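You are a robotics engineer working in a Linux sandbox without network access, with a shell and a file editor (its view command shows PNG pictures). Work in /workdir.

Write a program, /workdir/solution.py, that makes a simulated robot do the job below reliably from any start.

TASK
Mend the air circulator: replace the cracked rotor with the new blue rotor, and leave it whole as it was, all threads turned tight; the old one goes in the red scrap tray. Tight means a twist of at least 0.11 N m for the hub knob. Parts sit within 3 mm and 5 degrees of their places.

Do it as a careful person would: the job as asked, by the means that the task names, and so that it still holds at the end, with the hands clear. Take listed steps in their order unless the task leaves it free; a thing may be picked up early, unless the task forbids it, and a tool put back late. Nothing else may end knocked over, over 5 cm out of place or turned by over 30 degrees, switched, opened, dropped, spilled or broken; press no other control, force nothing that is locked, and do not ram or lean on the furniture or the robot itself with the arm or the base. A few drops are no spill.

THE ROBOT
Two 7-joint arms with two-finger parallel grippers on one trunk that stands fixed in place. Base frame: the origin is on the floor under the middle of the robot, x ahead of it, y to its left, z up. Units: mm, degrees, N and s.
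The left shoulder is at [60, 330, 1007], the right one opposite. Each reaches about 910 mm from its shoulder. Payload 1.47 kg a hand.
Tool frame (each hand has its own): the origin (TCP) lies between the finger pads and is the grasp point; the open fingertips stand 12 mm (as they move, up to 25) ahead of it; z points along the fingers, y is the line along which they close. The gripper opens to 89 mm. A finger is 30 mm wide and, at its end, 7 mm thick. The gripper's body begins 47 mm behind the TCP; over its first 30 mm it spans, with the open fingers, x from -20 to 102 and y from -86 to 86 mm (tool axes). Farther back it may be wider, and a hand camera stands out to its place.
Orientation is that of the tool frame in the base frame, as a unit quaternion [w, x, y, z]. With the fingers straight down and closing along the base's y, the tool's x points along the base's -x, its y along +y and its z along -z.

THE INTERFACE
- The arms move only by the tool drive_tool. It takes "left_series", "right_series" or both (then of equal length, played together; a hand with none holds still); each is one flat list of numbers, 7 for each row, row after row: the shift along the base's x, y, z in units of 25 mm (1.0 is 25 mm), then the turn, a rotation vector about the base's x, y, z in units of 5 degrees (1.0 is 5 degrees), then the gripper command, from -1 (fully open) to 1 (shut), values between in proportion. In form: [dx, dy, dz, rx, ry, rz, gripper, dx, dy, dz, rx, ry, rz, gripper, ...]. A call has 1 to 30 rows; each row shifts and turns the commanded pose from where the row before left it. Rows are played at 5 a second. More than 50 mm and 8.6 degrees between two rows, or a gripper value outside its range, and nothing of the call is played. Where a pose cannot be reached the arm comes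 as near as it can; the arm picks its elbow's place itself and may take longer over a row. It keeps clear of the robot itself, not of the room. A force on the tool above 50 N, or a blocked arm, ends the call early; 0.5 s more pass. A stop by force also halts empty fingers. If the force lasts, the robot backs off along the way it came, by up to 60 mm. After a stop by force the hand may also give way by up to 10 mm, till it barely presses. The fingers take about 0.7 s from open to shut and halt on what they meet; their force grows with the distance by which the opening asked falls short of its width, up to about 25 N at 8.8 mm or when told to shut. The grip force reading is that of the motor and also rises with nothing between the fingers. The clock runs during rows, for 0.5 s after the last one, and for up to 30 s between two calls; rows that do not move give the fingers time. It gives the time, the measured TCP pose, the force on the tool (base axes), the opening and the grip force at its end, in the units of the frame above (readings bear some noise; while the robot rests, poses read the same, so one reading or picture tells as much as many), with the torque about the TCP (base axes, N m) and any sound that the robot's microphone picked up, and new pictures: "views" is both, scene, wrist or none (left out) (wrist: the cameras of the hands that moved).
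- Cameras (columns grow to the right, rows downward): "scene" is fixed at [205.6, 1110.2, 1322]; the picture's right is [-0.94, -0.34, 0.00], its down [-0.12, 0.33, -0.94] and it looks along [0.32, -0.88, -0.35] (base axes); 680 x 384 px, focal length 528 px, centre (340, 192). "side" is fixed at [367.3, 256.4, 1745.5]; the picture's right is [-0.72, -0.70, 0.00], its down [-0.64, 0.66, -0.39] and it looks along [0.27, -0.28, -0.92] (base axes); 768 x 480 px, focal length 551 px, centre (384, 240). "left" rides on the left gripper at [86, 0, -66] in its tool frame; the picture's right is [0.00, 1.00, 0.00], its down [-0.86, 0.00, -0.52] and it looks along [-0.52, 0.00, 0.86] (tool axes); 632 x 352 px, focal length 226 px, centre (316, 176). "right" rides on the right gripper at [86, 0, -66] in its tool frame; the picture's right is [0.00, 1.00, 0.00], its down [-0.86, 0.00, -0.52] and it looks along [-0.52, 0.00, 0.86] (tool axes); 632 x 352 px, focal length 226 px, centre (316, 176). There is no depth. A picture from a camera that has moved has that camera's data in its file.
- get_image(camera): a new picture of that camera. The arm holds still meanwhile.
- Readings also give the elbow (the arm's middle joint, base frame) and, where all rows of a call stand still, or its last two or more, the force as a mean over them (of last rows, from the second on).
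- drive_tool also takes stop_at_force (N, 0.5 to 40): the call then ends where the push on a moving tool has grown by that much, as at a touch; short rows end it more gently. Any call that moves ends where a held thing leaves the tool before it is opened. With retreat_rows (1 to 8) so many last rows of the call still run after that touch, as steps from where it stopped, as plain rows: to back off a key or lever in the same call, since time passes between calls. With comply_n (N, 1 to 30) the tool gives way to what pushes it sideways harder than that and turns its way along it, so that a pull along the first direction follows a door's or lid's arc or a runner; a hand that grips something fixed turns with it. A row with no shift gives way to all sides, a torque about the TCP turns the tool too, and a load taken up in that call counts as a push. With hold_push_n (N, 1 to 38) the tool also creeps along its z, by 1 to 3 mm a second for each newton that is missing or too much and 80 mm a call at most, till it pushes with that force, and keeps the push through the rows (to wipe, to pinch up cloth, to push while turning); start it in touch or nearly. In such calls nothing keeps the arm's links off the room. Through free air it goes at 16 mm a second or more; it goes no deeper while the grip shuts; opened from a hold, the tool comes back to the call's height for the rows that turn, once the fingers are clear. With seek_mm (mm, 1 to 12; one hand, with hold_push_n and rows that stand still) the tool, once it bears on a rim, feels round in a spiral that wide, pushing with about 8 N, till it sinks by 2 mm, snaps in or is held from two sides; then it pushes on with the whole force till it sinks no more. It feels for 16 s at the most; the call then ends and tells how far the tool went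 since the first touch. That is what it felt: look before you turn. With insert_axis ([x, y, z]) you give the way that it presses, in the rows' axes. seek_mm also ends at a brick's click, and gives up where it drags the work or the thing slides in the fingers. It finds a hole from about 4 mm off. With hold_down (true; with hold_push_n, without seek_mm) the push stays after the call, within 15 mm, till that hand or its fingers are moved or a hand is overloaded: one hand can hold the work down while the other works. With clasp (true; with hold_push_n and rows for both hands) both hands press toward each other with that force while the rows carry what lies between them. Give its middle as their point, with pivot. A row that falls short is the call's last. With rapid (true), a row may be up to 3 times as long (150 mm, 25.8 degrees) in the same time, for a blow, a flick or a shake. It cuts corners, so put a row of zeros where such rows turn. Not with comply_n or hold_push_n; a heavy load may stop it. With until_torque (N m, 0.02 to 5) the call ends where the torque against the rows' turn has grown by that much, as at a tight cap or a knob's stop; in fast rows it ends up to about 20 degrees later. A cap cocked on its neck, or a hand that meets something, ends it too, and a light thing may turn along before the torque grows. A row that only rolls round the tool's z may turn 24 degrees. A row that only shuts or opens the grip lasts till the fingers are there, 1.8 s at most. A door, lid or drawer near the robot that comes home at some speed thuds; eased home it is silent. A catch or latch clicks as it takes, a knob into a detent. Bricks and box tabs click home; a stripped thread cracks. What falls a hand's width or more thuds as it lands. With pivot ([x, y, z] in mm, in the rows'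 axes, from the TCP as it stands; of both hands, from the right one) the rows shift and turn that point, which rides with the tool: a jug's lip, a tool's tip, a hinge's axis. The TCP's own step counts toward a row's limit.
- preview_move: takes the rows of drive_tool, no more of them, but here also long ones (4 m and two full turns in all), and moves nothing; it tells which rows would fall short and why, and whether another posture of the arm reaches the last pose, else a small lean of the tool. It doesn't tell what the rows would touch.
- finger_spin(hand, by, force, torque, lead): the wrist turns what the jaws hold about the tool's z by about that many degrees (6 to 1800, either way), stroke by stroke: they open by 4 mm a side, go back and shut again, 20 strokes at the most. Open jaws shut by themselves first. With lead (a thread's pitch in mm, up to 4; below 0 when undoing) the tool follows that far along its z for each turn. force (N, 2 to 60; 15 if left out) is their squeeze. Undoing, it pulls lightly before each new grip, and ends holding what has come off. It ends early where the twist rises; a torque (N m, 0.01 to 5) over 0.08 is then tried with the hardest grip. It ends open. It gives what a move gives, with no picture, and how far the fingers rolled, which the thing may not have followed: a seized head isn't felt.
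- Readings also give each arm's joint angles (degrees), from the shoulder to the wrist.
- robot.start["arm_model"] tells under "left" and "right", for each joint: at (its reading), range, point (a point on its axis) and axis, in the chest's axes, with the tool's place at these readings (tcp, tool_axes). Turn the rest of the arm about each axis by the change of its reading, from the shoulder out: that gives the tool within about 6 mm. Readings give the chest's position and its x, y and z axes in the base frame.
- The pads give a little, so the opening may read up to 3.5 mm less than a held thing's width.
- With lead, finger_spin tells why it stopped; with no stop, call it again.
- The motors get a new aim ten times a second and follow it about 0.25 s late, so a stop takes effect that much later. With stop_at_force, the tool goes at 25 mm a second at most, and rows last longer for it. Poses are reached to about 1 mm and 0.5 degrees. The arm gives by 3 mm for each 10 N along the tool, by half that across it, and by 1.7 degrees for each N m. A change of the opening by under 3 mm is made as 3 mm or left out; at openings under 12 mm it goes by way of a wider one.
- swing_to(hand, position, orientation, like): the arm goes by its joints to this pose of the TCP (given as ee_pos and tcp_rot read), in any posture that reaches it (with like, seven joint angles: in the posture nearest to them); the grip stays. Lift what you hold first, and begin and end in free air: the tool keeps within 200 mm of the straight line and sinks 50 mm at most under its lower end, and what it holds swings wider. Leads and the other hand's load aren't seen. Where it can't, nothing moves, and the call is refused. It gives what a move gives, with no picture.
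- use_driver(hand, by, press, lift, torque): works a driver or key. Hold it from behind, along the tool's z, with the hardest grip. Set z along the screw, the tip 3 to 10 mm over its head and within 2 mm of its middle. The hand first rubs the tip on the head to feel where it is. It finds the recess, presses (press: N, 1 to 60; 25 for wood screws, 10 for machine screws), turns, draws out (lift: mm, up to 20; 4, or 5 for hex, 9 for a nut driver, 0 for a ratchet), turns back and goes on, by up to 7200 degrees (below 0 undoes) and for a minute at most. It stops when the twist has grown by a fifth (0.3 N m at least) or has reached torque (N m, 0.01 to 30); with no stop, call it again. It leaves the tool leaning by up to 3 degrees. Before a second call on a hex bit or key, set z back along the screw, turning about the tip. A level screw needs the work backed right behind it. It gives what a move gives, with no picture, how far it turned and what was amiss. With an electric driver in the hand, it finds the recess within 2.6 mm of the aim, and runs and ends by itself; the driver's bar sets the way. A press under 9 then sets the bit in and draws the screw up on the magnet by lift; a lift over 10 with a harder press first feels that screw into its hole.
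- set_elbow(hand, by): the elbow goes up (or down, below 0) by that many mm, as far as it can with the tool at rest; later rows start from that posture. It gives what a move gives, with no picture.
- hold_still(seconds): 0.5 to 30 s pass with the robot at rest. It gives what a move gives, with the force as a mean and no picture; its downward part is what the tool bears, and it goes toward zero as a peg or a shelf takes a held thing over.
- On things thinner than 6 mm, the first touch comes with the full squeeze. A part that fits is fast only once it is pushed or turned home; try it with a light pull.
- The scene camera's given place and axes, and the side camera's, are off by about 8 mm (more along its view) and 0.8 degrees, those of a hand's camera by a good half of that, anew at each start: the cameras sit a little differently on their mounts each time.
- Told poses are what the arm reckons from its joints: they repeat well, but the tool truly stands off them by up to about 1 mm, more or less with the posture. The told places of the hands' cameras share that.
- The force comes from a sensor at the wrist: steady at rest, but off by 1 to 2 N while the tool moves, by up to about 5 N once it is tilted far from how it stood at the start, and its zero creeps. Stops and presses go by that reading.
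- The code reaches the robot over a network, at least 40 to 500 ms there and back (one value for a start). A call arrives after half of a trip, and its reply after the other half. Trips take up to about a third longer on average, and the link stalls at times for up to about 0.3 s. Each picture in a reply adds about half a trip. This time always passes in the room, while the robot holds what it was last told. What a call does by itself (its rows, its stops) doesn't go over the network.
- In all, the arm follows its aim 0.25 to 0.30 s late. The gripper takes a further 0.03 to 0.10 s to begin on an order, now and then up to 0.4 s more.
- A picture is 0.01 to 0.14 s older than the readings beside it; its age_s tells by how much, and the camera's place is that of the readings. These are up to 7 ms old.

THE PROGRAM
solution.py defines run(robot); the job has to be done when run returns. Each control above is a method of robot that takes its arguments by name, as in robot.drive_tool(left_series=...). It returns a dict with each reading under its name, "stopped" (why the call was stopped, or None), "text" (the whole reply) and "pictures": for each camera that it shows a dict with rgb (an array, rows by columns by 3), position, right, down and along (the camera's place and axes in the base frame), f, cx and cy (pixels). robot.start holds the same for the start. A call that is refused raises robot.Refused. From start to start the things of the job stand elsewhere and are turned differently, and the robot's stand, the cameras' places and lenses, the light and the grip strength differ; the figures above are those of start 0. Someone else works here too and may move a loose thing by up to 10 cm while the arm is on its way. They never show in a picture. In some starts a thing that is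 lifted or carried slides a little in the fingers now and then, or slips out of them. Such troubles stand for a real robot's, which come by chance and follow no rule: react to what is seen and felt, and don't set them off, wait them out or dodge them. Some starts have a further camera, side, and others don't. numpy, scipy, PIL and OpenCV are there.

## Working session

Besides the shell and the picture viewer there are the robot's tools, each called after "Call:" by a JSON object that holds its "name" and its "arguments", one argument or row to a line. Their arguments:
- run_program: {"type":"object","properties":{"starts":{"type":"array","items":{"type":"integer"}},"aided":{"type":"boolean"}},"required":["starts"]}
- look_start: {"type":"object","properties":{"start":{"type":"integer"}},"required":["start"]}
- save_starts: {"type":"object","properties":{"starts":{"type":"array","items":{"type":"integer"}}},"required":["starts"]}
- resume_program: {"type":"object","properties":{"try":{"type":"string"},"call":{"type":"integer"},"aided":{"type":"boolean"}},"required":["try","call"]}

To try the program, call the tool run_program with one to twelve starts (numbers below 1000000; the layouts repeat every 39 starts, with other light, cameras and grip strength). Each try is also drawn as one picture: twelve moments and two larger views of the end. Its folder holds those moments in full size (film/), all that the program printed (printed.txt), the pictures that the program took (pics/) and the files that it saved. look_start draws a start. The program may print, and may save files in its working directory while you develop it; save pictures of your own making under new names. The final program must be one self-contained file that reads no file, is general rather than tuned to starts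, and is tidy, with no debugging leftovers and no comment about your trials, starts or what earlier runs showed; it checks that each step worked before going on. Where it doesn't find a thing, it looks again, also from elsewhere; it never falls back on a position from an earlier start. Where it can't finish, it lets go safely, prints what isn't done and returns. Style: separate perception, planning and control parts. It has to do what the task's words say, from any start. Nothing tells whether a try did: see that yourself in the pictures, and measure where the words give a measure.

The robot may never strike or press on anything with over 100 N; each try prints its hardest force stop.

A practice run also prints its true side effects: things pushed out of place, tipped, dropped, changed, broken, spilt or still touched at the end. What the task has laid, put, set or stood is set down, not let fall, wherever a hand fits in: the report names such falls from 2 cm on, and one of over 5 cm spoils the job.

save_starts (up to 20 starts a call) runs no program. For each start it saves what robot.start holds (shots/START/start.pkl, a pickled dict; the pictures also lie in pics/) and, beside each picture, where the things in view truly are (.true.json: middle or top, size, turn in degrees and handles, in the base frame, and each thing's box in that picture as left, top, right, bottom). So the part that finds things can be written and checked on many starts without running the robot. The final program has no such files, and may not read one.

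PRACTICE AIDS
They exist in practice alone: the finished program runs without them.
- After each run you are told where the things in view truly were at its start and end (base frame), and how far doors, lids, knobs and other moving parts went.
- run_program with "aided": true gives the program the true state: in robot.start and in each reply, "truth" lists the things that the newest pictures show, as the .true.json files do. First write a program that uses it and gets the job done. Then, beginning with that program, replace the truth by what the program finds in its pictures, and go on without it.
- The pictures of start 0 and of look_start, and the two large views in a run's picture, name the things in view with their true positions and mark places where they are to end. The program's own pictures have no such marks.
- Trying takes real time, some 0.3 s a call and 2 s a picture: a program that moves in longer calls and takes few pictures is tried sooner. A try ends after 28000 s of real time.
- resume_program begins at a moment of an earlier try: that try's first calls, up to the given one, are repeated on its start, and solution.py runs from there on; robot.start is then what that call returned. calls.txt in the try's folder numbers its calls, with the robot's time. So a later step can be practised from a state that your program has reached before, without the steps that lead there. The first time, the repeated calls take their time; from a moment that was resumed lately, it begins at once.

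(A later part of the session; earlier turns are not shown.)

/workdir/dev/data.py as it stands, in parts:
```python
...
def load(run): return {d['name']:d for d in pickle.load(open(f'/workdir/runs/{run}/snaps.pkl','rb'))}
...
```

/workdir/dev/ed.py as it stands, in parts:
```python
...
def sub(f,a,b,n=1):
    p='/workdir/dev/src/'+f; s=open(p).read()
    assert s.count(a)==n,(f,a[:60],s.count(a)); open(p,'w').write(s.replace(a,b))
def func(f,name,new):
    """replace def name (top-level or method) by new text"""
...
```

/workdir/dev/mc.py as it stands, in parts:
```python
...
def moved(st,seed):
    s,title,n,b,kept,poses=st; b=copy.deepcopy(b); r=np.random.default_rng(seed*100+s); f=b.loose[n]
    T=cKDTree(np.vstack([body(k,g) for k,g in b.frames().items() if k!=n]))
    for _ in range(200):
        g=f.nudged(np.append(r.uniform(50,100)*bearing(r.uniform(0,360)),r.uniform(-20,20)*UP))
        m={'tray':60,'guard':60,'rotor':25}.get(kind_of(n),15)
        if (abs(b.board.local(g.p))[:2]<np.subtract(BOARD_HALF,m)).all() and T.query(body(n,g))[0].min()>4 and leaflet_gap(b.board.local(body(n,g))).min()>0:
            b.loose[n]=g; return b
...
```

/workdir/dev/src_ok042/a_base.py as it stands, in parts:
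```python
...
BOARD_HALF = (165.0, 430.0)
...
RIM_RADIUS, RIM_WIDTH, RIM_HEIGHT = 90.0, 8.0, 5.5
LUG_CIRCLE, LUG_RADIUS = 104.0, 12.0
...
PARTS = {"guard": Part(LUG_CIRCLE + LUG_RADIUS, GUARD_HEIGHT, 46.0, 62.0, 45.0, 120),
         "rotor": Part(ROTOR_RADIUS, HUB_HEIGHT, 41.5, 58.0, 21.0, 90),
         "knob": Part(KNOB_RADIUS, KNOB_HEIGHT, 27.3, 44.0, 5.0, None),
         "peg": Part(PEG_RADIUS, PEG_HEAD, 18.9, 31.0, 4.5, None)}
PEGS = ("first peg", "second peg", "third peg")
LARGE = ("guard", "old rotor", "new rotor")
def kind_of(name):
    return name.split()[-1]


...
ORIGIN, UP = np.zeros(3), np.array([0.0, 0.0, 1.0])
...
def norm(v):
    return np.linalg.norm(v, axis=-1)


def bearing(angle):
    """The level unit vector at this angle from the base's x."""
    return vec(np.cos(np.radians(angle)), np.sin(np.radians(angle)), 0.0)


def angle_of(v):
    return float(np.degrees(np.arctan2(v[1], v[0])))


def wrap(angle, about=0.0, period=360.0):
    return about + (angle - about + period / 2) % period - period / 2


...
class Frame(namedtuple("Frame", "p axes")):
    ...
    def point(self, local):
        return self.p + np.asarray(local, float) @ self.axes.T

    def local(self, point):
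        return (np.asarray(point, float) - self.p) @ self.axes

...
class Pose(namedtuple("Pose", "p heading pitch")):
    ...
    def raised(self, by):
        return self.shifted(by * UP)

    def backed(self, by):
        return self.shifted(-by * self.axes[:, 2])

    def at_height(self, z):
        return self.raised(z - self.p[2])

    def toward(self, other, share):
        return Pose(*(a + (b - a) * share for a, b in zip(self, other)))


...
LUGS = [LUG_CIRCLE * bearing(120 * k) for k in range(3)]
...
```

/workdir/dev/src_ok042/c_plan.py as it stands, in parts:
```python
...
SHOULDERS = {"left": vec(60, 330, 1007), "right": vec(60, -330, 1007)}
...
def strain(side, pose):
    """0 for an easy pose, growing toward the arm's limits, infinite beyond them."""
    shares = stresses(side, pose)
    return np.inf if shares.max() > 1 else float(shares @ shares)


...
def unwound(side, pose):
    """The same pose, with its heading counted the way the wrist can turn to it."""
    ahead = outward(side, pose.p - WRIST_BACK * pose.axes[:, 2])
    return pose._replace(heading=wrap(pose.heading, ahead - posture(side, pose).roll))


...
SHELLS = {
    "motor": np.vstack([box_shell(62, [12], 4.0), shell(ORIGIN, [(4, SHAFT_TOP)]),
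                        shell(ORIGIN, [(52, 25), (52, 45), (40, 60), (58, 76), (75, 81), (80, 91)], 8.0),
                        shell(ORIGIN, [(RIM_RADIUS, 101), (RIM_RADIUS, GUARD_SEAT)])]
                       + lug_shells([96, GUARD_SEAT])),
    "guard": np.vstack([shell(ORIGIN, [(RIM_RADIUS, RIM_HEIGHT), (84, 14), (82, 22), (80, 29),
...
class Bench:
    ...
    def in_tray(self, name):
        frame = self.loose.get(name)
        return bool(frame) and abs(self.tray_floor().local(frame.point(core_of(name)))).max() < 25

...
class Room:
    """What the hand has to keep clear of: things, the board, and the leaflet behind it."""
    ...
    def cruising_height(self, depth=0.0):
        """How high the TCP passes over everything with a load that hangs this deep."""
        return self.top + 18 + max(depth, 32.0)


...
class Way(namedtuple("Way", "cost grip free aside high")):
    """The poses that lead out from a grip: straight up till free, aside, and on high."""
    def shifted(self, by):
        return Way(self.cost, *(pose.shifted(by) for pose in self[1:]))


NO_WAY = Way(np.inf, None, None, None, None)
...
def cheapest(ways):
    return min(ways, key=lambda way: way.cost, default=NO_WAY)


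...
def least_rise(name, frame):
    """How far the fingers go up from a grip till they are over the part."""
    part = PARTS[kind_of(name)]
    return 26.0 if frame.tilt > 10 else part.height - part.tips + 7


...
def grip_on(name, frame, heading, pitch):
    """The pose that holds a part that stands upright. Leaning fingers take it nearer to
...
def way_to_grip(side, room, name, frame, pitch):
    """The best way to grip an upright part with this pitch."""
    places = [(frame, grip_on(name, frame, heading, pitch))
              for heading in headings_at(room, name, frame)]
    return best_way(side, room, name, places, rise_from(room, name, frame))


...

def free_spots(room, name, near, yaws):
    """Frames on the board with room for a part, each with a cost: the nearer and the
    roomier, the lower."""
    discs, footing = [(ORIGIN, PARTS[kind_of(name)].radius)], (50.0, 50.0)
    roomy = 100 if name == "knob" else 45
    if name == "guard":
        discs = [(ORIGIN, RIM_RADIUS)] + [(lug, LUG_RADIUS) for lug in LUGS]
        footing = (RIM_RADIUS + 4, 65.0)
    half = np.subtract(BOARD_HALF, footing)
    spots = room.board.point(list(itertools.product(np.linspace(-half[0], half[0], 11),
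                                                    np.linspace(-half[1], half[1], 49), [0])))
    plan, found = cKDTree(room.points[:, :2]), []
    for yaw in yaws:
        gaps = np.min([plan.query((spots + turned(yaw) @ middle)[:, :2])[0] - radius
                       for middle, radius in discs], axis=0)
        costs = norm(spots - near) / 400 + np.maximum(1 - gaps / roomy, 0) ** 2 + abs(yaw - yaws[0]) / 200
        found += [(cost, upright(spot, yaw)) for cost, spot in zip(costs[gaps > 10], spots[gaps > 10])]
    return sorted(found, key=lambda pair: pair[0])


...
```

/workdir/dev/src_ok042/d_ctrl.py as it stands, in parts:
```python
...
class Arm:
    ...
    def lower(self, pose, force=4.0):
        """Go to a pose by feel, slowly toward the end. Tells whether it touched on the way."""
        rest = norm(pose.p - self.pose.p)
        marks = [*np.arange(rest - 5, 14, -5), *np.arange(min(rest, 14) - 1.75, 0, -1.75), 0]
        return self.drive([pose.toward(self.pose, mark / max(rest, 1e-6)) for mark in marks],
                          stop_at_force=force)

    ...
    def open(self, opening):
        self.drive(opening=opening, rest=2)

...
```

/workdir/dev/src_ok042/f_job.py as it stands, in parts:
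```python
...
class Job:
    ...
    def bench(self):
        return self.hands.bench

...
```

```bash
cd /workdir && cat dev/src/d_ctrl.py; sed -n 328,350p dev/src/c_plan.py; cat dev/mc2.py; cat dev/mc.py; cat dev/mock.py; cat dev/ed.py
```

```text
# ======================================================================================
# Control: one arm
# ======================================================================================

ELBOW_UP = [0, 0, 0, 100, 0, 80, 0]


class Arm:
    """Moves one hand to poses, and keeps its latest readings."""

    def __init__(self, robot, side):
        self.robot, self.side = robot, side
        self.camera = Camera()
        self.reply = robot.start
        self.opening = self.width
        self.load = None     # the part that it carries
        self.held = None     # that part's frame in the hand
        self.span = 0.0      # the opening on that part
        self.source = None   # the way by which it took that part
        self.way = None      # the way by which it has come down
        self.heard = ""      # the sounds of its calls
        self.adopt()

    def reading(self, name):
        return np.array(self.reply[f"{self.side}_{name}"], float)

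    @property
    def frame(self):
        w, x, y, z = self.reading("tcp_rot")
        return Frame(self.reading("ee_pos"), Rotation.from_quat([x, y, z, w]).as_matrix())

    @property
    def width(self):
        return float(self.reading("width"))

    def adopt(self):
        """Take the measured pose as the commanded one. The last joint tells how its heading
        is to be counted."""
        self.aim = self.frame
        pose = Pose.nearest(self.aim)
        roll = self.reading("joint angles")[-1] * (1 if self.side == "right" else -1)
        self.pose = pose._replace(heading=wrap(pose.heading, outward(self.side, pose.p) - roll))

    def call(self, name, **arguments):
        try:
            self.reply = getattr(self.robot, name)(**arguments)
        except self.robot.Refused as refusal:
            self.adopt()
            raise Trouble(f"{name} was refused: {refusal}") from refusal
        self.heard += "".join(line for line in self.reply["text"].splitlines() if line.startswith("heard"))
        return self.reply["stopped"] or ""

    def look(self):
        picture = self.robot.get_image(camera=self.side)["pictures"][self.side]
        return View(picture, self.camera, self.frame, self.width)

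    def swing(self, pose):
        x, y, z, w = Rotation.from_matrix(pose.axes).as_quat()
        stopped = self.call("swing_to", hand=self.side, position=pose.p.tolist(),
                            orientation=[w, x, y, z], like=ELBOW_UP)
        self.adopt()
        if stopped:
            raise Trouble(stopped)

    def rows_through(self, poses, pace):
        """The rows that lead through these poses; the last becomes the commanded pose."""
        rows = []
        for pose in poses:
            if abs(pose.heading - self.pose.heading) > 30:
                pose = unwound(self.side, pose)
            if norm(pose.p - self.aim.p) < 0.05 and pose[1:] == self.pose[1:]:
                continue
            start = self.aim
            slack = rotation_vector(start.axes @ self.pose.axes.T)
            turn = norm(np.subtract(pose[1:], self.pose[1:])) + norm(slack)
            count = int(np.ceil(max(norm(pose.p - start.p) / pace, turn / 8, 1)))
            for share in np.arange(1, count + 1) / count:
                axes = rotation(slack * (1 - share)) @ self.pose.toward(pose, share).axes
                step = Frame(start.p + share * (pose.p - start.p), axes)
                rows.append([*(step.p - self.aim.p) / 25,
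                             *rotation_vector(step.axes @ self.aim.axes.T) / 5])
                self.aim = step
            self.pose = pose
        return rows

    def drive(self, poses=(), opening=None, rest=0, pace=35.0, **options):
        """Go through poses, then rest for some rows. Tells whether a touch ended it."""
        if opening is not None:
            self.opening = opening
        grip = float(np.clip(1 - 2 * self.opening / OPEN, -1, 1))
        rows, stopped = self.rows_through(poses, pace) + [[0.0] * 6] * rest, ""
        for first in range(0, len(rows), 30):
            series = [float(x) for row in rows[first:first + 30] for x in (*row, grip)]
            stopped = self.call("drive_tool", **{f"{self.side}_series": series}, **options)
            if stopped:
                break
        if stopped or "comply_n" in options or "hold_push_n" in options:
            self.adopt()
        if "left the tool" in stopped:
            raise Slipped(f"the {self.side} hand lost what it held")
        if stopped and "as much as was asked" not in stopped and "seek_mm" not in options:
            raise Trouble(stopped)
        return bool(stopped)

    def move(self, *poses, opening=None, within=2.0):
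        """Go through free air, and make up for what the arm is off at the end."""
        self.drive(poses, opening, rest=2)
        for _ in range(2):
            if norm(self.frame.p - self.aim.p) > within or "out of reach" in self.reply["text"]:
                self.adopt()
                self.drive(poses[-1:], rest=2)
        off = self.frame.p - self.aim.p
        if norm(off) > 4 or norm(rotation_vector(self.frame.axes @ self.aim.axes.T)) > 3:
            self.adopt()
            raise Trouble(f"the {self.side} arm does not get to its pose")
        self.aim = self.aim._replace(p=self.aim.p + 0.3 * off)

    def lower(self, pose, force=4.0):
        """Go to a pose by feel, slowly toward the end. Tells whether it touched on the way."""
        rest = norm(pose.p - self.pose.p)
        marks = [*np.arange(rest - 5, 14, -5), *np.arange(min(rest, 14) - 1.75, 0, -1.75), 0]
        return self.drive([pose.toward(self.pose, mark / max(rest, 1e-6)) for mark in marks],
                          stop_at_force=force)

    def press(self, force, *poses, rest=8, **options):
        """Push straight down with this force."""
        self.drive(poses, rest=rest, hold_push_n=force, insert_axis=[0, 0, -1], **options)

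    def press_home(self, forces):
        """Press ever harder, yielding sideways, till something snaps; then ease off again."""
        for force in forces:
            if "snap" not in self.heard:
                self.press(force, comply_n=2)
        self.press(2, rest=4, comply_n=2)

    def tug(self):
        """Pull lightly at the gripped part. Tells whether it is fast."""
        return self.drive([self.pose.raised(5)], pace=1.0, stop_at_force=3)

    def shut(self):
        self.drive(opening=0.0, rest=2)
        self.adopt()
        self.span = self.width

    def open(self, opening):
        self.drive(opening=opening, rest=2)

    def spin(self, by, **options):
        """Turn the held knob along its thread. Gives why that ended, and the turn made."""
        stopped = self.call("finger_spin", hand=self.side, by=by, force=25,
                            lead=float(np.copysign(THREAD_PITCH, by)), **options)
        self.adopt()
        self.opening = 0.0 if self.width < PARTS["knob"].width + 3 else self.width
        return stopped, float(self.reply["fingers rolled"])

    def back_out(self):
        """Leave by the way it came."""
        if self.way:
            here = self.pose
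            points = (here.at_height(self.way.free.p[2]).p, self.way.aside.p, self.way.high.p)
            self.drive([here._replace(p=vec(x, y, max(z, here.p[2]))) for x, y, z in points], pace=20.0)
            self.way = None

    def travel(self, room, *poses, opening=None):
        """Go over the top of everything to the first pose, and on through the others."""
        self.back_out()
        depth = self.frame.p[2] - bounds(self.load, self.frame.carry(self.held))[0][2] if self.load else 0
        level = room.cruising_height(depth)
        start, end = (pose.at_height(max(pose.p[2], level)) for pose in (self.pose, poses[0]))
        across = way_across(self.side, start, end, self.load in LARGE)
        self.move(start, *across, end, *poses, opening=opening)
def rise_from(room, name, frame):
    """How far a part must go straight up till it is free of what is beside it."""
    foot, radius, height = bounds(name, frame)
    heights = room.heights_at(foot, radius + 5)
    return max(least_rise(name, frame), heights[heights < height + 15].max(initial=0) + 7)


def grip_on(name, frame, heading, pitch):
    """The pose that holds a part that stands upright. Leaning fingers take it nearer to
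    their low corner, and so much higher that this corner stays clear."""
    part, pose = PARTS[kind_of(name)], Pose(frame.p, heading, pitch)
    lean = np.sin(np.radians(pitch))
    up, ahead = (6.2, 7.0) if name in PEGS else (12.0, 18.0)
    tips = (part.tips + up * abs(lean)) * UP + ahead * lean * bearing(heading)
    return pose.shifted(tips).backed(fingertip(part.width))


def headings_at(room, name, frame):
    """The headings that suit a grip on a part, or on a peg in its seat."""
    if name == "guard":   # the camera between two lugs, so that it sees both
        return frame.yaw + vec(60, 180, 300)
    if name in PEGS and frame.p[2] > room.board.p[2] + ROTOR_SEAT:   # along the lug
        return frame.yaw + vec(0, -6, 6, 180, 174, 186)
from mc import *
def feasible(b,n,without=None):
    room=Room(b.board,[(k,f) for k,f in b.frames().items() if k not in (n,without)]); f=b.frames()[n]
    if n in PEGS: return way_to_rescue('right',room,n,f).cost<np.inf
    return any(way_to_grip(s,room,n,f,p).cost<np.inf for p in all_pitches(n) for s in ('right','left'))
def grippable(b,n):
    room=b.room(n); f=b.frames()[n]; op=PARTS[kind_of(n)].opening
    for p in all_pitches(n):
        for h in range(0,360,15):
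            g=grip_on(n,f,h,p)
            if any(strain(s,g)<np.inf for s in SHOULDERS) and room.gap(g,op)>=0 and room.gap(g.raised(least_rise(n,f)),op)>=0: return True
def t(a):
    st,seed=a; s,title,n=st[:3]; b=moved(st,seed)
    if b is None or n=='tray': return None
    if feasible(b,n): return n,'ok',''
    f=b.frames()[n]; info=f"{s} {seed} {f.p[:2].round()} b{b.board.local(f.p)[:2].round()} fan {norm((f.p-b.fan.p)[:2]):.0f}"
    for k in b.loose:
        if k!=n and kind_of(k) in PARTS and norm(b.loose[k].p-f.p)<260 and feasible(b,n,k): return n,'neighbour '+kind_of(k)+(' slide' if grippable(b,n) else ''),info
    return n,('slide' if grippable(b,n) else 'stuck'),info
if __name__=='__main__':
    from multiprocessing import Pool
    import collections
    S=pickle.load(open('states.pkl','rb')); C=collections.Counter(); I=[]
    for r in Pool(2).imap(t,[(st,k) for st in S for k in range(10)]):
        if r: C[r[0] if r[0] not in PEGS else 'peg',r[1]]+=1; I.append(r)
    for k in sorted(C): builtins.print(k,C[k])
    for r in I:
        if r[1]=='stuck': builtins.print(r[0],r[2])
# moves a part by up to 10 cm just before it is fetched, and sees whether the planner copes
from mock import *
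import copy
WHO={'fit the new rotor':['new rotor'],'screw the knob tight':['knob'],'fit the guard':['guard'],'put the old rotor in the scrap tray':['old rotor','tray'],'take off the old rotor':['tray'],'press the pegs home':list(PEGS)}
def states(s):
    out=[]
    def hook(J,title):
        for n in WHO.get(title,[]):
            b=J.bench
            if n not in b.loose or title.startswith('put') and b.in_tray('old rotor') or n in PEGS and b.loose[n].tilt<45: continue
            out.append((s,title,n,copy.deepcopy(b),dict(J.kept),{k:a.pose for k,a in J.hands.arms.items()}))
    go(s,hook=hook); return out
def body(n,f):
    k=kind_of(n); P=SHELLS[k]
    if k=='tray': P=np.vstack([box_shell(h,[4,16,32],4.) for h in (90,70,50,30,10)])
    if k=='motor': P=np.vstack([P]+[box_shell(h,[0,6,12],4.) for h in (62,45,25)])
    if k=='rotor': P=np.vstack([P,shell(ORIGIN,[(r,z) for r in (72,60,45,30,15) for z in (4,11,18)],3.)])
    if k=='guard': P=np.vstack([P,shell(ORIGIN,[(r,z) for r in (90,75,60,45,30,15) for z in (0,8)],3.)])
    return f.point(P)
def moved(st,seed):
    s,title,n,b,kept,poses=st; b=copy.deepcopy(b); r=np.random.default_rng(seed*100+s); f=b.loose[n]
    T=cKDTree(np.vstack([body(k,g) for k,g in b.frames().items() if k!=n]))
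    for _ in range(200):
        g=f.nudged(np.append(r.uniform(50,100)*bearing(r.uniform(0,360)),r.uniform(-20,20)*UP))
        m={'tray':60,'guard':60,'rotor':25}.get(kind_of(n),15)
        if (abs(b.board.local(g.p))[:2]<np.subtract(BOARD_HALF,m)).all() and T.query(body(n,g))[0].min()>4 and leaflet_gap(b.board.local(body(n,g))).min()>0:
            b.loose[n]=g; return b
def trial(a):
    st,seed=a; s,title,n,_,kept,poses=st; b=moved(st,seed)
    if b is None: return None
    b0=copy.deepcopy(b); t=time.time()
    J,log=setup(s,b); G['print']=lambda *a:log.append('!!'+a[0].split(': ')[1]); G['TRIES']=2
    J.find_things(); J.kept=dict(kept)
    for k,arm in J.hands.arms.items(): arm.pose=poses[k]; arm.aim=arm.pose.frame
    ok=J.attempt(title,dict(J.steps())[title])
    fr=b0.frames(); near=sorted((round(float(cKDTree(body(k,g)[:,:2]).query(body(n,fr[n])[:,:2])[0].min())),k) for k,g in fr.items() if k!=n)[:2]
    return ok,s,seed,title,n,f"{fr[n].p[:2].round()} b{b0.board.local(fr[n].p)[:2].round()} fan {norm((fr[n].p-b0.fan.p)[:2]):.0f} {near} "+' '.join(log)[:150]+f' {time.time()-t:.0f}s'
if __name__=='__main__':
    from multiprocessing import Pool
    import os,collections
    with Pool(2) as P:
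        if not os.path.exists('states.pkl'): pickle.dump(sum(P.map(states,range(39)),[]),open('states.pkl','wb'))
        S=pickle.load(open('states.pkl','rb')); kinds=sys.argv[2].split(',') if len(sys.argv)>2 else None
        jobs=[(st,k) for st in S for k in eval(sys.argv[1]) if not kinds or kind_of(st[2]) in kinds or st[2] in kinds]
        if len(sys.argv)>3: bad=pickle.load(open('bad.pkl','rb')); jobs=[j for j in jobs if (j[0][0],j[1],j[0][1],j[0][2]) in bad]
        C=collections.Counter(); bad=[]
        for r in P.imap(trial,jobs):
            if not r: continue
            k=kind_of(r[4]) if r[4] in PEGS else r[4]; C[k,'n']+=1
            if not r[0]: C[k,'bad']+=1; bad.append(r[1:5])
            if not r[0] or '!' in r[5]: builtins.print(r[0],r[1],r[2],r[4],r[5],flush=True)
        builtins.print(sorted(C.items()))
        if len(sys.argv)<4: pickle.dump(bad,open('bad.pkl','wb'))
# kinematic stand-in for the robot, to try the planner on every layout
from data import *
import data,builtins
from tp2 import bench
G=data.__dict__
class V:
    def __init__(s,tool): s.tool=tool
    def cover(s,p): pass
G['fit']=lambda view,pieces,guess,*a,**k: Fit(guess,1,100)
ST={}
class FR:
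    class Refused(Exception): pass
    start=None
def setup(s,B=None):
    log=[]; 
    def init(self,robot,side):
        self.side=side; self.camera=Camera(); self.camera.calibrated=True; self.load=self.held=self.way=None; self.opening=self._w=OPEN; self.aim=PARKING[side].frame; self.pose=unwound(side,PARKING[side]); self.heard=''; self.reply={'text':''}
    Arm.__init__=init; Arm.frame=property(lambda s:s.aim); Arm.width=property(lambda s:s._w); Arm.look=lambda s:V(s.frame)
    def drive(self,poses=(),opening=None,rest=0,pace=35.,**o):
        if opening is not None:
            self.opening=opening; self._w=opening if opening else PARTS[kind_of(ST['name'])].width
        f=sys._getframe(1); c=f.f_code.co_name
        if c=='lower' and f.f_back.f_code.co_name!='lift': poses=[poses[-1].raised(8)]
        if c=='insert': poses=[poses[-1].raised(4)]
        if o.get('hold_push_n',0)>10: self.heard='snap'
        for p in poses:
            p=unwound(self.side,p)
            room=J.bench.room()
            for sh in np.linspace(0,1,6)[1:] if norm(p.p-self.pose.p)>60 else [1]:
                q=self.pose.toward(p,sh); e=strain(self.side,q)
                if e==np.inf: log.append(f'!reach[{self.side[0]} {f.f_back.f_code.co_name} {q.p.round()} {q.heading:.0f} {q.pitch:.0f} {np.round(posture(self.side,q))}]'); break
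                if c=='move' and f.f_back.f_code.co_name=='travel' and room.gap(q,self._w)<-1: log.append(f'!gap[{f.f_back.f_back.f_code.co_name} {room.gap(q,self._w):.0f}]'); break
            self.pose=p; self.aim=p.frame
        return c in("lower","insert","tug")
    Arm.drive=drive; Arm.adopt=lambda s:None
    def spin(s,by,**o): s.pose=s.pose.raised(-8*np.sign(by)); s.aim=s.pose.frame; return "come off rose to the torque",2160*np.sign(by)
    Arm.spin=spin
    def grasp(self,arm,name,way):
        ST['name']=name
        if way.grip: log.append(f'{name.split()[0][:3]}:{arm.side[0]}{way.grip.pitch:.0f}/{way.cost:.1f}')
        return _g(self,arm,name,way)
    Hands.grasp=grasp
    def arrive(self,arm,way):
        if way.grip: log.append('>'+{'stand_in_socket':'S','lay_down':'BED','line_up':'F'}.get(sys._getframe(1).f_code.co_name,str(J.bench.board.local(way.grip.p)[:2].round().astype(int)).replace('[ ','[').replace('  ',' ').replace(' ',','))+f'{way.cost:.1f}')
        return _a(self,arm,way)
    Hands.arrive=arrive
    def search(self,name): self.bench.astray.remove(name); self.bench.awry.discard(name)
    Hands.search=search
    def survey(self): self.bench=B or bench(s); return 'right'
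    Hands.survey=survey
    J=Job(FR); return J,log
_g,_a=Hands.grasp,Hands.arrive
def go(s,B=None,hook=None):
    t=time.time(); J,log=setup(s,B); G['print']=lambda *a:log.append('!!'+a[0]); G['TRIES']=2; ok=True
    for title,step in J.steps():
        if hook: hook(J,title)
        if not J.attempt(title,step): ok=False; break
    return ok,f'{s} '+' '.join(log)+f' {time.time()-t:.0f}s'
if __name__=='__main__':
    from multiprocessing import Pool
    for ok,t in Pool(2).imap(go,eval(sys.argv[1])):
        if len(sys.argv)<3 or not ok or '!' in t or 'BED' in t: builtins.print(t)
import re
def sub(f,a,b,n=1):
    p='/workdir/dev/src/'+f; s=open(p).read()
    assert s.count(a)==n,(f,a[:60],s.count(a)); open(p,'w').write(s.replace(a,b))
def func(f,name,new):
    """replace def name (top-level or method) by new text"""
    p='/workdir/dev/src/'+f; L=open(p).read().split('\n')
    i=[k for k,l in enumerate(L) if re.match(rf'\s*def {name}\(',l)]; assert len(i)==1,(name,i); i=i[0]
    ind=len(L[i])-len(L[i].lstrip()); j=i+1
    while j<len(L) and (not L[j].strip() or len(L[j])-len(L[j].lstrip())>ind): j+=1
    while not L[j-1].strip(): j-=1
    new=new.strip('\n').split('\n') if new.strip() else []
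    if not new:
        while j<len(L) and not L[j].strip(): j+=1
    open(p,'w').write('\n'.join(L[:i]+new+L[j:]))
```

```bash
cd /workdir/dev && export OMP_NUM_THREADS=1 OPENBLAS_NUM_THREADS=1 && cat > e44.py <<'EOF'
from ed import *
sub('c_plan.py','''def free_spots(room, name, near, yaws):
    """Frames on the board with room for a part, each with a cost: the nearer and the
    roomier, the lower."""
    discs, footing = [(ORIGIN, PARTS[kind_of(name)].radius)], (50.0, 50.0)
    roomy = 100 if name == "knob" else 45
    if name == "guard":
        discs = [(ORIGIN, RIM_RADIUS)] + [(lug, LUG_RADIUS) for lug in LUGS]
        footing = (RIM_RADIUS + 4, 65.0)
    half = np.subtract(BOARD_HALF, footing)
''','''def standing_room(name):
    """How far from the middle of the board a part stands safely, along the board's x and y."""
    return np.subtract(BOARD_HALF, (RIM_RADIUS + 4, 65.0) if name == "guard" else 50.0)


def free_spots(room, name, near, yaws):
    """Frames on the board with room for a part, each with a cost: the nearer and the
    roomier, the lower."""
    discs, half = [(ORIGIN, PARTS[kind_of(name)].radius)], standing_room(name)
    roomy = 100 if name == "knob" else 45
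    if name == "guard":
        discs = [(ORIGIN, RIM_RADIUS)] + [(lug, LUG_RADIUS) for lug in LUGS]
''')
sub('c_plan.py','''# ======================================================================================
# Planning: parts that lie on their sides, or awry
''','''# ======================================================================================
# Planning: parts that are boxed in
# ======================================================================================

def can_take(board, frames, name):
    """Whether some hand can take up an upright part, with the things at these frames."""
    room = Room(board, [(other, frame) for other, frame in frames.items() if other != name])
    return any(way_to_grip(side, room, name, frames[name], pitch).grip
               for pitch in all_pitches(name) for side in SHOULDERS)


def slides(room, name, frame):
    """The shifts by which a part can be drawn along just over the board, the longest first."""
    outline = frame.point(SHELLS[kind_of(name)])
    low = room.points[:, 2] < outline[:, 2].max() + least_rise(name, frame) + 5
    beside = cKDTree(room.points[low, :2])
    for far, angle in itertools.product((100, 70, 40), range(0, 360, 20)):
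        path = np.linspace(ORIGIN, far * bearing(angle), far // 4)
        gaps = beside.query((outline + path[:, None])[..., :2])[0].min(axis=1)
        on_board = (abs(room.board.local(frame.p + path[-1]))[:2] < standing_room(name)).all()
        if on_board and gaps.min() >= min(gaps[0], 8) and gaps[-1] > 8:
            yield path[-1]


def way_to_slide(side, room, name, frame, shift):
    """The best way to grip a part, with any heading, that leaves room to draw it by `shift`."""
    best = NO_WAY
    for pitch, heading in itertools.product(all_pitches(name), range(0, 360, 15)):
        grip = unwound(side, grip_on(name, frame, heading, pitch))
        free = grip.raised(least_rise(name, frame))
        aside = free.backed(60)
        high = aside.at_height(max(room.cruising_height(), aside.p[2]))
        path = [grip, free] + [aside.toward(high, share) for share in np.linspace(0, 1, 5)]
        path += [pose.shifted(shift) for pose in path] + [free.shifted(shift / 2)]
        cost = max(strain(side, pose) for pose in (grip, high, path[-2])) + (pitch / 25) ** 2
        if cost < best.cost:
            gap = min(room.gap(pose, PARTS[kind_of(name)].opening) for pose in path)
            cost += max(0, 1 - gap / 8) ** 2 if gap >= 0 else np.inf
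            best = cheapest([best, Way(cost, grip, free, aside, high)])
    return best


def plan_slide(bench, name):
    """What is to be drawn along the board, by which arm and how far, so that a hand gets at
    a part: that part itself, or else a neighbour. None, if nothing helps."""
    frames = bench.frames()
    movable = [other for other in ("knob", *LARGE) if other in bench.loose and not bench.in_tray(other)]
    for other in sorted(movable, key=lambda other: norm(frames[other].p - frames[name].p)):
        room, frame = bench.room(other), frames[other]
        for shift in slides(room, other, frame):
            if can_take(bench.board, {**frames, other: frame._replace(p=frame.p + shift)}, name):
                costs = {side: way_to_slide(side, room, other, frame, shift).cost for side in SHOULDERS}
                if min(costs.values()) < np.inf:
                    return other, min(costs, key=costs.get), shift
    return None


# ======================================================================================
# Planning: parts that lie on their sides, or awry
''')
EOF
python e44.py && sh build.sh dev/dbg.py && cat data.py | head -30 && cat > mc3.py <<'EOF'
from mc import *
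def t(a):
    st,seed=a; s,title,n=st[:3]
    if n=='tray' or n in PEGS: return None
    b=moved(st,seed)
    if b is None: return None
    if can_take(b.board,b.frames(),n): return n,'ok','',None
    t0=time.time(); p=plan_slide(b,n)
    f=b.frames()[n]; info=f"{s} {seed} {f.p[:2].round()} b{b.board.local(f.p)[:2].round()} fan {norm((f.p-b.fan.p)[:2]):.0f} {p and (p[0],p[1],p[2].round())} {time.time()-t0:.0f}s"
    return n,('slide '+p[0] if p else 'stuck'),info,(st,seed)
if __name__=='__main__':
    from multiprocessing import Pool
    import collections
    S=pickle.load(open('states.pkl','rb')); C=collections.Counter(); bad=[]
    for r in Pool(2).imap(t,[(st,k) for st in S for k in eval(sys.argv[1])]):
        if r: C[r[0],r[1]]+=1
        if r and r[1]!='ok': builtins.print(r[:3],flush=True); bad.append(r[3])
    for k in sorted(C): builtins.print(k,C[k])
    pickle.dump(bad,open('boxed.pkl','wb'))
EOF
timeout 560 python mc3.py 'range(10)'
```

```text
import pickle,glob,sys,time
sys.path.insert(0,'/workdir/dev')
exec(''.join(open(f).read() for f in sorted(glob.glob('/workdir/dev/src/[a-z]_*.py'))))
np.set_printoptions(precision=2,suppress=True,linewidth=170)
S22=[46,47,54,57,61,67,75,79,95,98,118,130]
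def load(run): return {d['name']:d for d in pickle.load(open(f'/workdir/runs/{run}/snaps.pkl','rb'))}
def truth(L):
    t={x['name']:x for d in L.values() for x in d['truth']}; sc=t['scrap']; a=sc['yaw']+90
    f=lambda n: upright(vec(*t[n]['centre'][:2],742),t[n]['yaw']+90)
    return dict(fan=f('cracked rotor'),new=f('new blue rotor'),board=upright(vec(*sc['top'][:2],742)-70*bearing(a)-335*bearing(a+90),a),tray=vec(*sc['top'][:2],742))
def views(L):
    cams={'left':Camera(),'right':Camera()}
    return cams,{n:View(d,cams[d['side']],Frame(*d['tool']),d['width']) for n,d in L.items()}
def draw(v,items,S=4,half=(120,80),c=None,tag=''):
    c=v.project(items[0][1].point(items[0][0][0].points.mean(0))) if c is None else c
    x0=int(np.clip(c[0]-half[0],0,632-2*half[0])); y0=int(np.clip(c[1]-half[1],0,352-2*half[1]))
    im=cv2.resize(v.rgb[y0:y0+2*half[1],x0:x0+2*half[0],::-1].astype(np.uint8),None,fx=S,fy=S,interpolation=cv2.INTER_CUBIC)
    px=lambda q:(int((q[0]-x0+.5)*S),int((q[1]-y0+.5)*S))
    for pieces,fr in items:
        for p in pieces:
            for q in outline(v,p,fr)[1]: cv2.circle(im,px(q),0,(0,0,255),2)
        for q in find_edges(v,pieces,fr,2).pixels: cv2.circle(im,px(q),0,(0,255,255),2)
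    cv2.putText(im,tag,(5,22),0,.7,(0,255,255),2)
    return im
def sheet(ims,n,f='/workdir/dev/m1.png'):
    ims=list(ims)
    while len(ims)%n: ims.append(ims[0]*0)
    cv2.imwrite(f,np.vstack([np.hstack(ims[i:i+n]) for i in range(0,len(ims),n)]))
('guard', 'slide guard', "0 5 [ 619. -345.] b[ -15. -275.] fan 175 ('guard', 'right', array([ 50., -87.,   0.])) 1s")
('guard', 'slide guard', "0 7 [ 617. -342.] b[ -18. -272.] fan 173 ('guard', 'right', array([ 50., -87.,   0.])) 1s")
('guard', 'slide guard', "1 0 [ 701. -399.] b[  65. -305.] fan 157 ('guard', 'right', array([-54., -45.,   0.])) 1s")
('guard', 'slide guard', "1 3 [ 725. -393.] b[  89. -299.] fan 166 ('guard', 'right', array([-77., -64.,   0.])) 1s")
('knob', 'slide old rotor', "2 5 [664. -31.] b[-36.  29.] fan 116 ('old rotor', 'left', array([66., 24.,  0.])) 29s")
('old rotor', 'stuck', '2 4 [789. -27.] b[89. 33.] fan 183 None 11s')
('old rotor', 'stuck', '2 6 [794. -22.] b[94. 38.] fan 190 None 16s')
('knob', 'stuck', '4 1 [ 667. -230.] b[  29. -150.] fan 101 None 55s')
('knob', 'slide guard', "4 4 [ 645. -251.] b[   7. -171.] fan 102 ('guard', 'right', array([-94., -34.,   0.])) 47s")
('knob', 'slide guard', "4 8 [ 653. -254.] b[  15. -174.] fan 110 ('guard', 'right', array([-94., -34.,   0.])) 46s")
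('knob', 'slide guard', "4 9 [ 651. -246.] b[  13. -166.] fan 101 ('guard', 'right', array([-94., -34.,   0.])) 54s")
('knob', 'slide old rotor', "5 0 [639. -46.] b[-44.  68.] fan 134 ('old rotor', 'right', array([ 77., -64.,   0.])) 31s")
('knob', 'stuck', '7 8 [ 407. -125.] b[ 26. -89.] fan 81 None 80s')
('guard', 'slide guard', "10 1 [ 617. -427.] b[ -33. -345.] fan 169 ('guard', 'right', array([100.,   0.,   0.])) 1s")
('guard', 'slide guard', "10 2 [ 639. -428.] b[ -11. -347.] fan 168 ('guard', 'right', array([70.,  0.,  0.])) 1s")
('guard', 'slide guard', "10 3 [ 645. -433.] b[  -5. -351.] fan 173 ('guard', 'right', array([70.,  0.,  0.])) 1s")
('guard', 'slide guard', "10 5 [ 633. -420.] b[ -17. -339.] fan 160 ('guard', 'right', array([70.,  0.,  0.])) 1s")
('guard', 'slide guard', "10 6 [ 656. -424.] b[   6. -343.] fan 165 ('guard', 'right', array([40.,  0.,  0.])) 1s")
('knob', 'stuck', '13 6 [ 704. -188.] b[  72. -151.] fan 115 None 63s')
('knob', 'stuck', '17 3 [ 589. -245.] b[-111. -185.] fan 132 None 48s')
('guard', 'slide guard', "17 3 [ 740. -271.] b[  40. -211.] fan 165 ('guard', 'right', array([-50., -87.,   0.])) 1s")
('knob', 'stuck', '19 2 [677. -77.] b[ 45. -30.] fan 105 None 72s')
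('knob', 'stuck', '22 1 [ 695. -251.] b[   9. -196.] fan 96 None 72s')
('knob', 'slide old rotor', "31 7 [654. -13.] b[-46.  47.] fan 136 ('old rotor', 'left', array([66., 24.,  0.])) 46s")
('old rotor', 'stuck', '31 2 [799. -37.] b[99. 23.] fan 159 None 7s')
('knob', 'stuck', '33 3 [ 577. -324.] b[-118. -222.] fan 173 None 48s')
('guard', 'slide guard', "35 1 [ 653. -271.] b[  26. -228.] fan 165 ('guard', 'right', array([-50., -87.,   0.])) 1s")
('guard', 'slide guard', "35 2 [ 609. -275.] b[ -17. -234.] fan 175 ('guard', 'right', array([-17., -98.,   0.])) 1s")
('guard', 'stuck', '36 2 [ 738. -309.] b[ 100. -294.] fan 166 None 6s')
('guard', 'slide guard', "37 4 [ 560. -318.] b[ -24. -282.] fan 180 ('guard', 'right', array([ 77., -64.,   0.])) 1s")
('guard', 'slide guard', "38 9 [ 729. -319.] b[  33. -200.] fan 164 ('guard', 'right', array([-50., -87.,   0.])) 1s")
('guard', 'ok') 359
('guard', 'slide guard') 14
('guard', 'stuck') 1
('knob', 'ok') 377
('knob', 'slide guard') 3
('knob', 'slide old rotor') 3
('knob', 'stuck') 7
('new rotor', 'ok') 390
('old rotor', 'ok') 187
('old rotor', 'stuck') 3
```

```bash
cd /workdir/dev && export OMP_NUM_THREADS=1 OPENBLAS_NUM_THREADS=1 && cat > mc4.py <<'EOF'
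from mc import *
def t(a):
    st,seed=a; s,title,n=st[:3]; b=moved(st,seed)
    if n=='guard' and (s,seed)!=(36,2): return
    room=b.room(n); f=b.frames()[n]; out=[]; op=PARTS[kind_of(n)].opening
    for p in (-60,-48,-36,-30,-24,-12,0,14,20,28,32,38,45,52,58,66,75):
        for sd in SHOULDERS:
            w=way_to_grip(sd,room,n,f,p)
            if w.grip: out.append(f'{sd[0]}{p}:{w.cost:.1f}')
            else:
                k=sum(strain(sd,g)<np.inf and room.gap(g,op)>=0 for g in (grip_on(n,f,h,p) for h in range(0,360,5)))
                if k: out.append(f'({sd[0]}{p}x{k})')
    d=f.p-b.fan.p
    near=[(k,int(norm((g.p-f.p)[:2]))) for k,g in b.loose.items() if k!=n and norm((g.p-f.p)[:2])<170 and k not in PEGS]
    return f"{n} {s} {seed} fan {norm(d[:2]):.0f} dir {angle_of(d):.0f} lugdiff {wrap(angle_of(d)-b.fan.yaw,0,120):.0f} {near} {' '.join(out)}"
from multiprocessing import Pool
for r in Pool(2).imap(t,pickle.load(open('boxed.pkl','rb'))):
    if r: builtins.print(r)
EOF
timeout 560 python mc4.py
```

```text
knob 2 5 fan 116 dir 83 lugdiff 40 [('old rotor', 96)] (l-24x1)
old rotor 2 4 fan 183 dir 41 lugdiff -2 [] l-48:1.0 (r-48x1) l-36:1.2 l-30:1.5 (l28x1) l32:1.3 l38:1.1 l45:1.0 (r45x1) l52:1.0 (r52x2) l58:0.9 (r58x2) l66:0.8 r66:1.5
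old rotor 2 6 fan 190 dir 41 lugdiff -2 [] l-48:0.9 l-36:1.2 (l-30x2) (l28x1) l32:1.3 l38:1.1 l45:1.0 l52:0.9 (r52x1) l58:0.8 (r58x4) l66:0.7 r66:1.6
knob 4 1 fan 101 dir -41 lugdiff 27 [('2 socket', 164), ('guard', 169)] (r-30x2) (r-24x4)
knob 4 4 fan 102 dir -58 lugdiff 10 [('0 socket', 162), ('1 socket', 144), ('2 socket', 143), ('guard', 150)] (r-30x3) (r45x5)
knob 4 8 fan 110 dir -55 lugdiff 13 [('0 socket', 168), ('1 socket', 152), ('2 socket', 152), ('guard', 145)] (r-30x3) (r-24x5) (r28x1) (r32x3) (r38x4) (r45x7)
knob 4 9 fan 101 dir -54 lugdiff 14 [('0 socket', 169), ('1 socket', 151), ('2 socket', 148), ('guard', 154)] (r-30x5) (r45x3)
knob 5 0 fan 134 dir 95 lugdiff -3 [('old rotor', 89)] (l-30x2) (l-24x2) (l20x1) (l28x2) (l32x1) (l38x1)
knob 7 8 fan 81 dir 55 lugdiff -22 [] (l-36x1) (r-36x1) (l45x1) (l52x1)
knob 13 6 fan 115 dir 24 lugdiff 11 [] (l58x2) (r58x1)
knob 17 3 fan 132 dir -119 lugdiff 50 [('0 socket', 68), ('1 socket', 28), ('2 socket', 42)] 
knob 19 2 fan 105 dir -3 lugdiff -0 [] (r52x1) (r58x1)
knob 22 1 fan 96 dir -93 lugdiff 7 [('0 socket', 154), ('1 socket', 144), ('2 socket', 151), ('guard', 154)] (r45x2)
knob 31 7 fan 136 dir 102 lugdiff -42 [('old rotor', 97)] (l-24x1) (l28x1) (l52x1) (r52x1) (r58x1)
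old rotor 31 2 fan 159 dir 43 lugdiff 19 [] l-48:1.2 l-36:1.6 l38:1.4 l45:1.2 l52:1.2 l58:1.1 l66:0.9 (r66x1)
knob 33 3 fan 173 dir -138 lugdiff -3 [('0 socket', 32), ('1 socket', 28), ('2 socket', 74)] 
guard 36 2 fan 166 dir -32 lugdiff -19 [] (r-48x7) (r-36x8) (r-30x7) (r-24x8) (r-12x15) (r0x39) (r14x27) (r20x21) (r28x9) (r32x8) (r38x7) (r45x7) (r52x7) (r58x7) (r66x7) (r75x9)
```

```bash
cd /workdir/dev && export OMP_NUM_THREADS=1 OPENBLAS_NUM_THREADS=1 && cat > e45.py <<'EOF'
from ed import *
func('c_plan.py','way_to_slide','''
def way_to_slide(side, room, name, frame, shift):
    """The best way to grip a part, with any heading, that leaves room to draw it by `shift`."""
    best, opening = NO_WAY, PARTS[kind_of(name)].opening
    for pitch, heading in itertools.product(SLIDING_PITCHES, range(0, 360, 10)):
        grip = unwound(side, grip_on(name, frame, heading, pitch))
        free = grip.raised(least_rise(name, frame))
        drawn = [grip, free, free.shifted(shift / 2), free.shifted(shift), grip.shifted(shift)]
        effort = max(strain(side, pose) for pose in drawn) + (pitch / 25) ** 2
        if effort >= best.cost or any(room.gap(pose, opening) < 0 for pose in drawn):
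            continue
        for aside in (free.backed(60), free.backed(150), free.shifted(shift)):
            high = aside.at_height(max(room.cruising_height(), aside.p[2]))
            path = [free.toward(aside, 0.5)] + [aside.toward(high, share) for share in np.linspace(0, 1, 7)]
            path += [pose.shifted(shift) for pose in path]
            cost = effort + max(strain(side, pose) for pose in path)
            if cost < best.cost and all(room.gap(pose, opening) > 3 for pose in path):
                best = Way(cost, grip, free, aside, high)
    return best
''')
sub('c_plan.py','''def can_take(board''','''SLIDING_PITCHES = (0, 14, -12, 28, -24, -33, 38, 48, 58)


def can_take(board''')
EOF
python e45.py && cat > mc5.py <<'EOF'
from mc3 import *
from multiprocessing import Pool
for r in Pool(2).imap(t,pickle.load(open('boxed.pkl','rb'))): builtins.print(r[:3],flush=True)
EOF
timeout 570 python mc5.py
```

```text
('guard', 'slide guard', "0 5 [ 619. -345.] b[ -15. -275.] fan 175 ('guard', 'right', array([ 50., -87.,   0.])) 2s")
('guard', 'slide guard', "0 7 [ 617. -342.] b[ -18. -272.] fan 173 ('guard', 'right', array([ 50., -87.,   0.])) 2s")
('guard', 'slide guard', "1 0 [ 701. -399.] b[  65. -305.] fan 157 ('guard', 'right', array([-54., -45.,   0.])) 2s")
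('guard', 'slide guard', "1 3 [ 725. -393.] b[  89. -299.] fan 166 ('guard', 'right', array([-77., -64.,   0.])) 1s")
('knob', 'slide old rotor', "2 5 [664. -31.] b[-36.  29.] fan 116 ('old rotor', 'left', array([ 50., -87.,   0.])) 18s")
('old rotor', 'slide old rotor', "2 4 [789. -27.] b[89. 33.] fan 183 ('old rotor', 'left', array([17., 98.,  0.])) 1s")
('old rotor', 'slide old rotor', "2 6 [794. -22.] b[94. 38.] fan 190 ('old rotor', 'left', array([17., 98.,  0.])) 1s")
('knob', 'stuck', '4 1 [ 667. -230.] b[  29. -150.] fan 101 None 52s')
('knob', 'slide guard', "4 4 [ 645. -251.] b[   7. -171.] fan 102 ('guard', 'right', array([-94., -34.,   0.])) 35s")
('knob', 'slide guard', "4 8 [ 653. -254.] b[  15. -174.] fan 110 ('guard', 'right', array([-94., -34.,   0.])) 37s")
('knob', 'slide guard', "4 9 [ 651. -246.] b[  13. -166.] fan 101 ('guard', 'right', array([-94., -34.,   0.])) 38s")
('knob', 'slide knob', "5 0 [639. -46.] b[-44.  68.] fan 134 ('knob', 'left', array([-54.,  45.,   0.])) 2s")
('knob', 'stuck', '7 8 [ 407. -125.] b[ 26. -89.] fan 81 None 58s')
('guard', 'slide guard', "10 1 [ 617. -427.] b[ -33. -345.] fan 169 ('guard', 'right', array([100.,   0.,   0.])) 2s")
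('guard', 'slide guard', "10 2 [ 639. -428.] b[ -11. -347.] fan 168 ('guard', 'right', array([70.,  0.,  0.])) 1s")
('guard', 'slide guard', "10 3 [ 645. -433.] b[  -5. -351.] fan 173 ('guard', 'right', array([70.,  0.,  0.])) 2s")
('guard', 'slide guard', "10 5 [ 633. -420.] b[ -17. -339.] fan 160 ('guard', 'right', array([70.,  0.,  0.])) 2s")
('guard', 'slide guard', "10 6 [ 656. -424.] b[   6. -343.] fan 165 ('guard', 'right', array([40.,  0.,  0.])) 2s")
('knob', 'stuck', '13 6 [ 704. -188.] b[  72. -151.] fan 115 None 60s')
('knob', 'stuck', '17 3 [ 589. -245.] b[-111. -185.] fan 132 None 45s')
('guard', 'slide guard', "17 3 [ 740. -271.] b[  40. -211.] fan 165 ('guard', 'right', array([-50., -87.,   0.])) 1s")
('knob', 'stuck', '19 2 [677. -77.] b[ 45. -30.] fan 105 None 82s')
('knob', 'stuck', '22 1 [ 695. -251.] b[   9. -196.] fan 96 None 72s')
('knob', 'slide knob', "31 7 [654. -13.] b[-46.  47.] fan 136 ('knob', 'left', array([-17.,  98.,   0.])) 2s")
('old rotor', 'slide old rotor', "31 2 [799. -37.] b[99. 23.] fan 159 ('old rotor', 'left', array([-17.,  98.,   0.])) 1s")
('knob', 'stuck', '33 3 [ 577. -324.] b[-118. -222.] fan 173 None 43s')
('guard', 'slide guard', "35 1 [ 653. -271.] b[  26. -228.] fan 165 ('guard', 'right', array([-50., -87.,   0.])) 1s")
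('guard', 'slide guard', "35 2 [ 609. -275.] b[ -17. -234.] fan 175 ('guard', 'right', array([-17., -98.,   0.])) 1s")
('guard', 'stuck', '36 2 [ 738. -309.] b[ 100. -294.] fan 166 None 7s')
('guard', 'slide guard', "37 4 [ 560. -318.] b[ -24. -282.] fan 180 ('guard', 'right', array([ 77., -64.,   0.])) 2s")
('guard', 'slide guard', "38 9 [ 729. -319.] b[  33. -200.] fan 164 ('guard', 'right', array([-50., -87.,   0.])) 2s")
```

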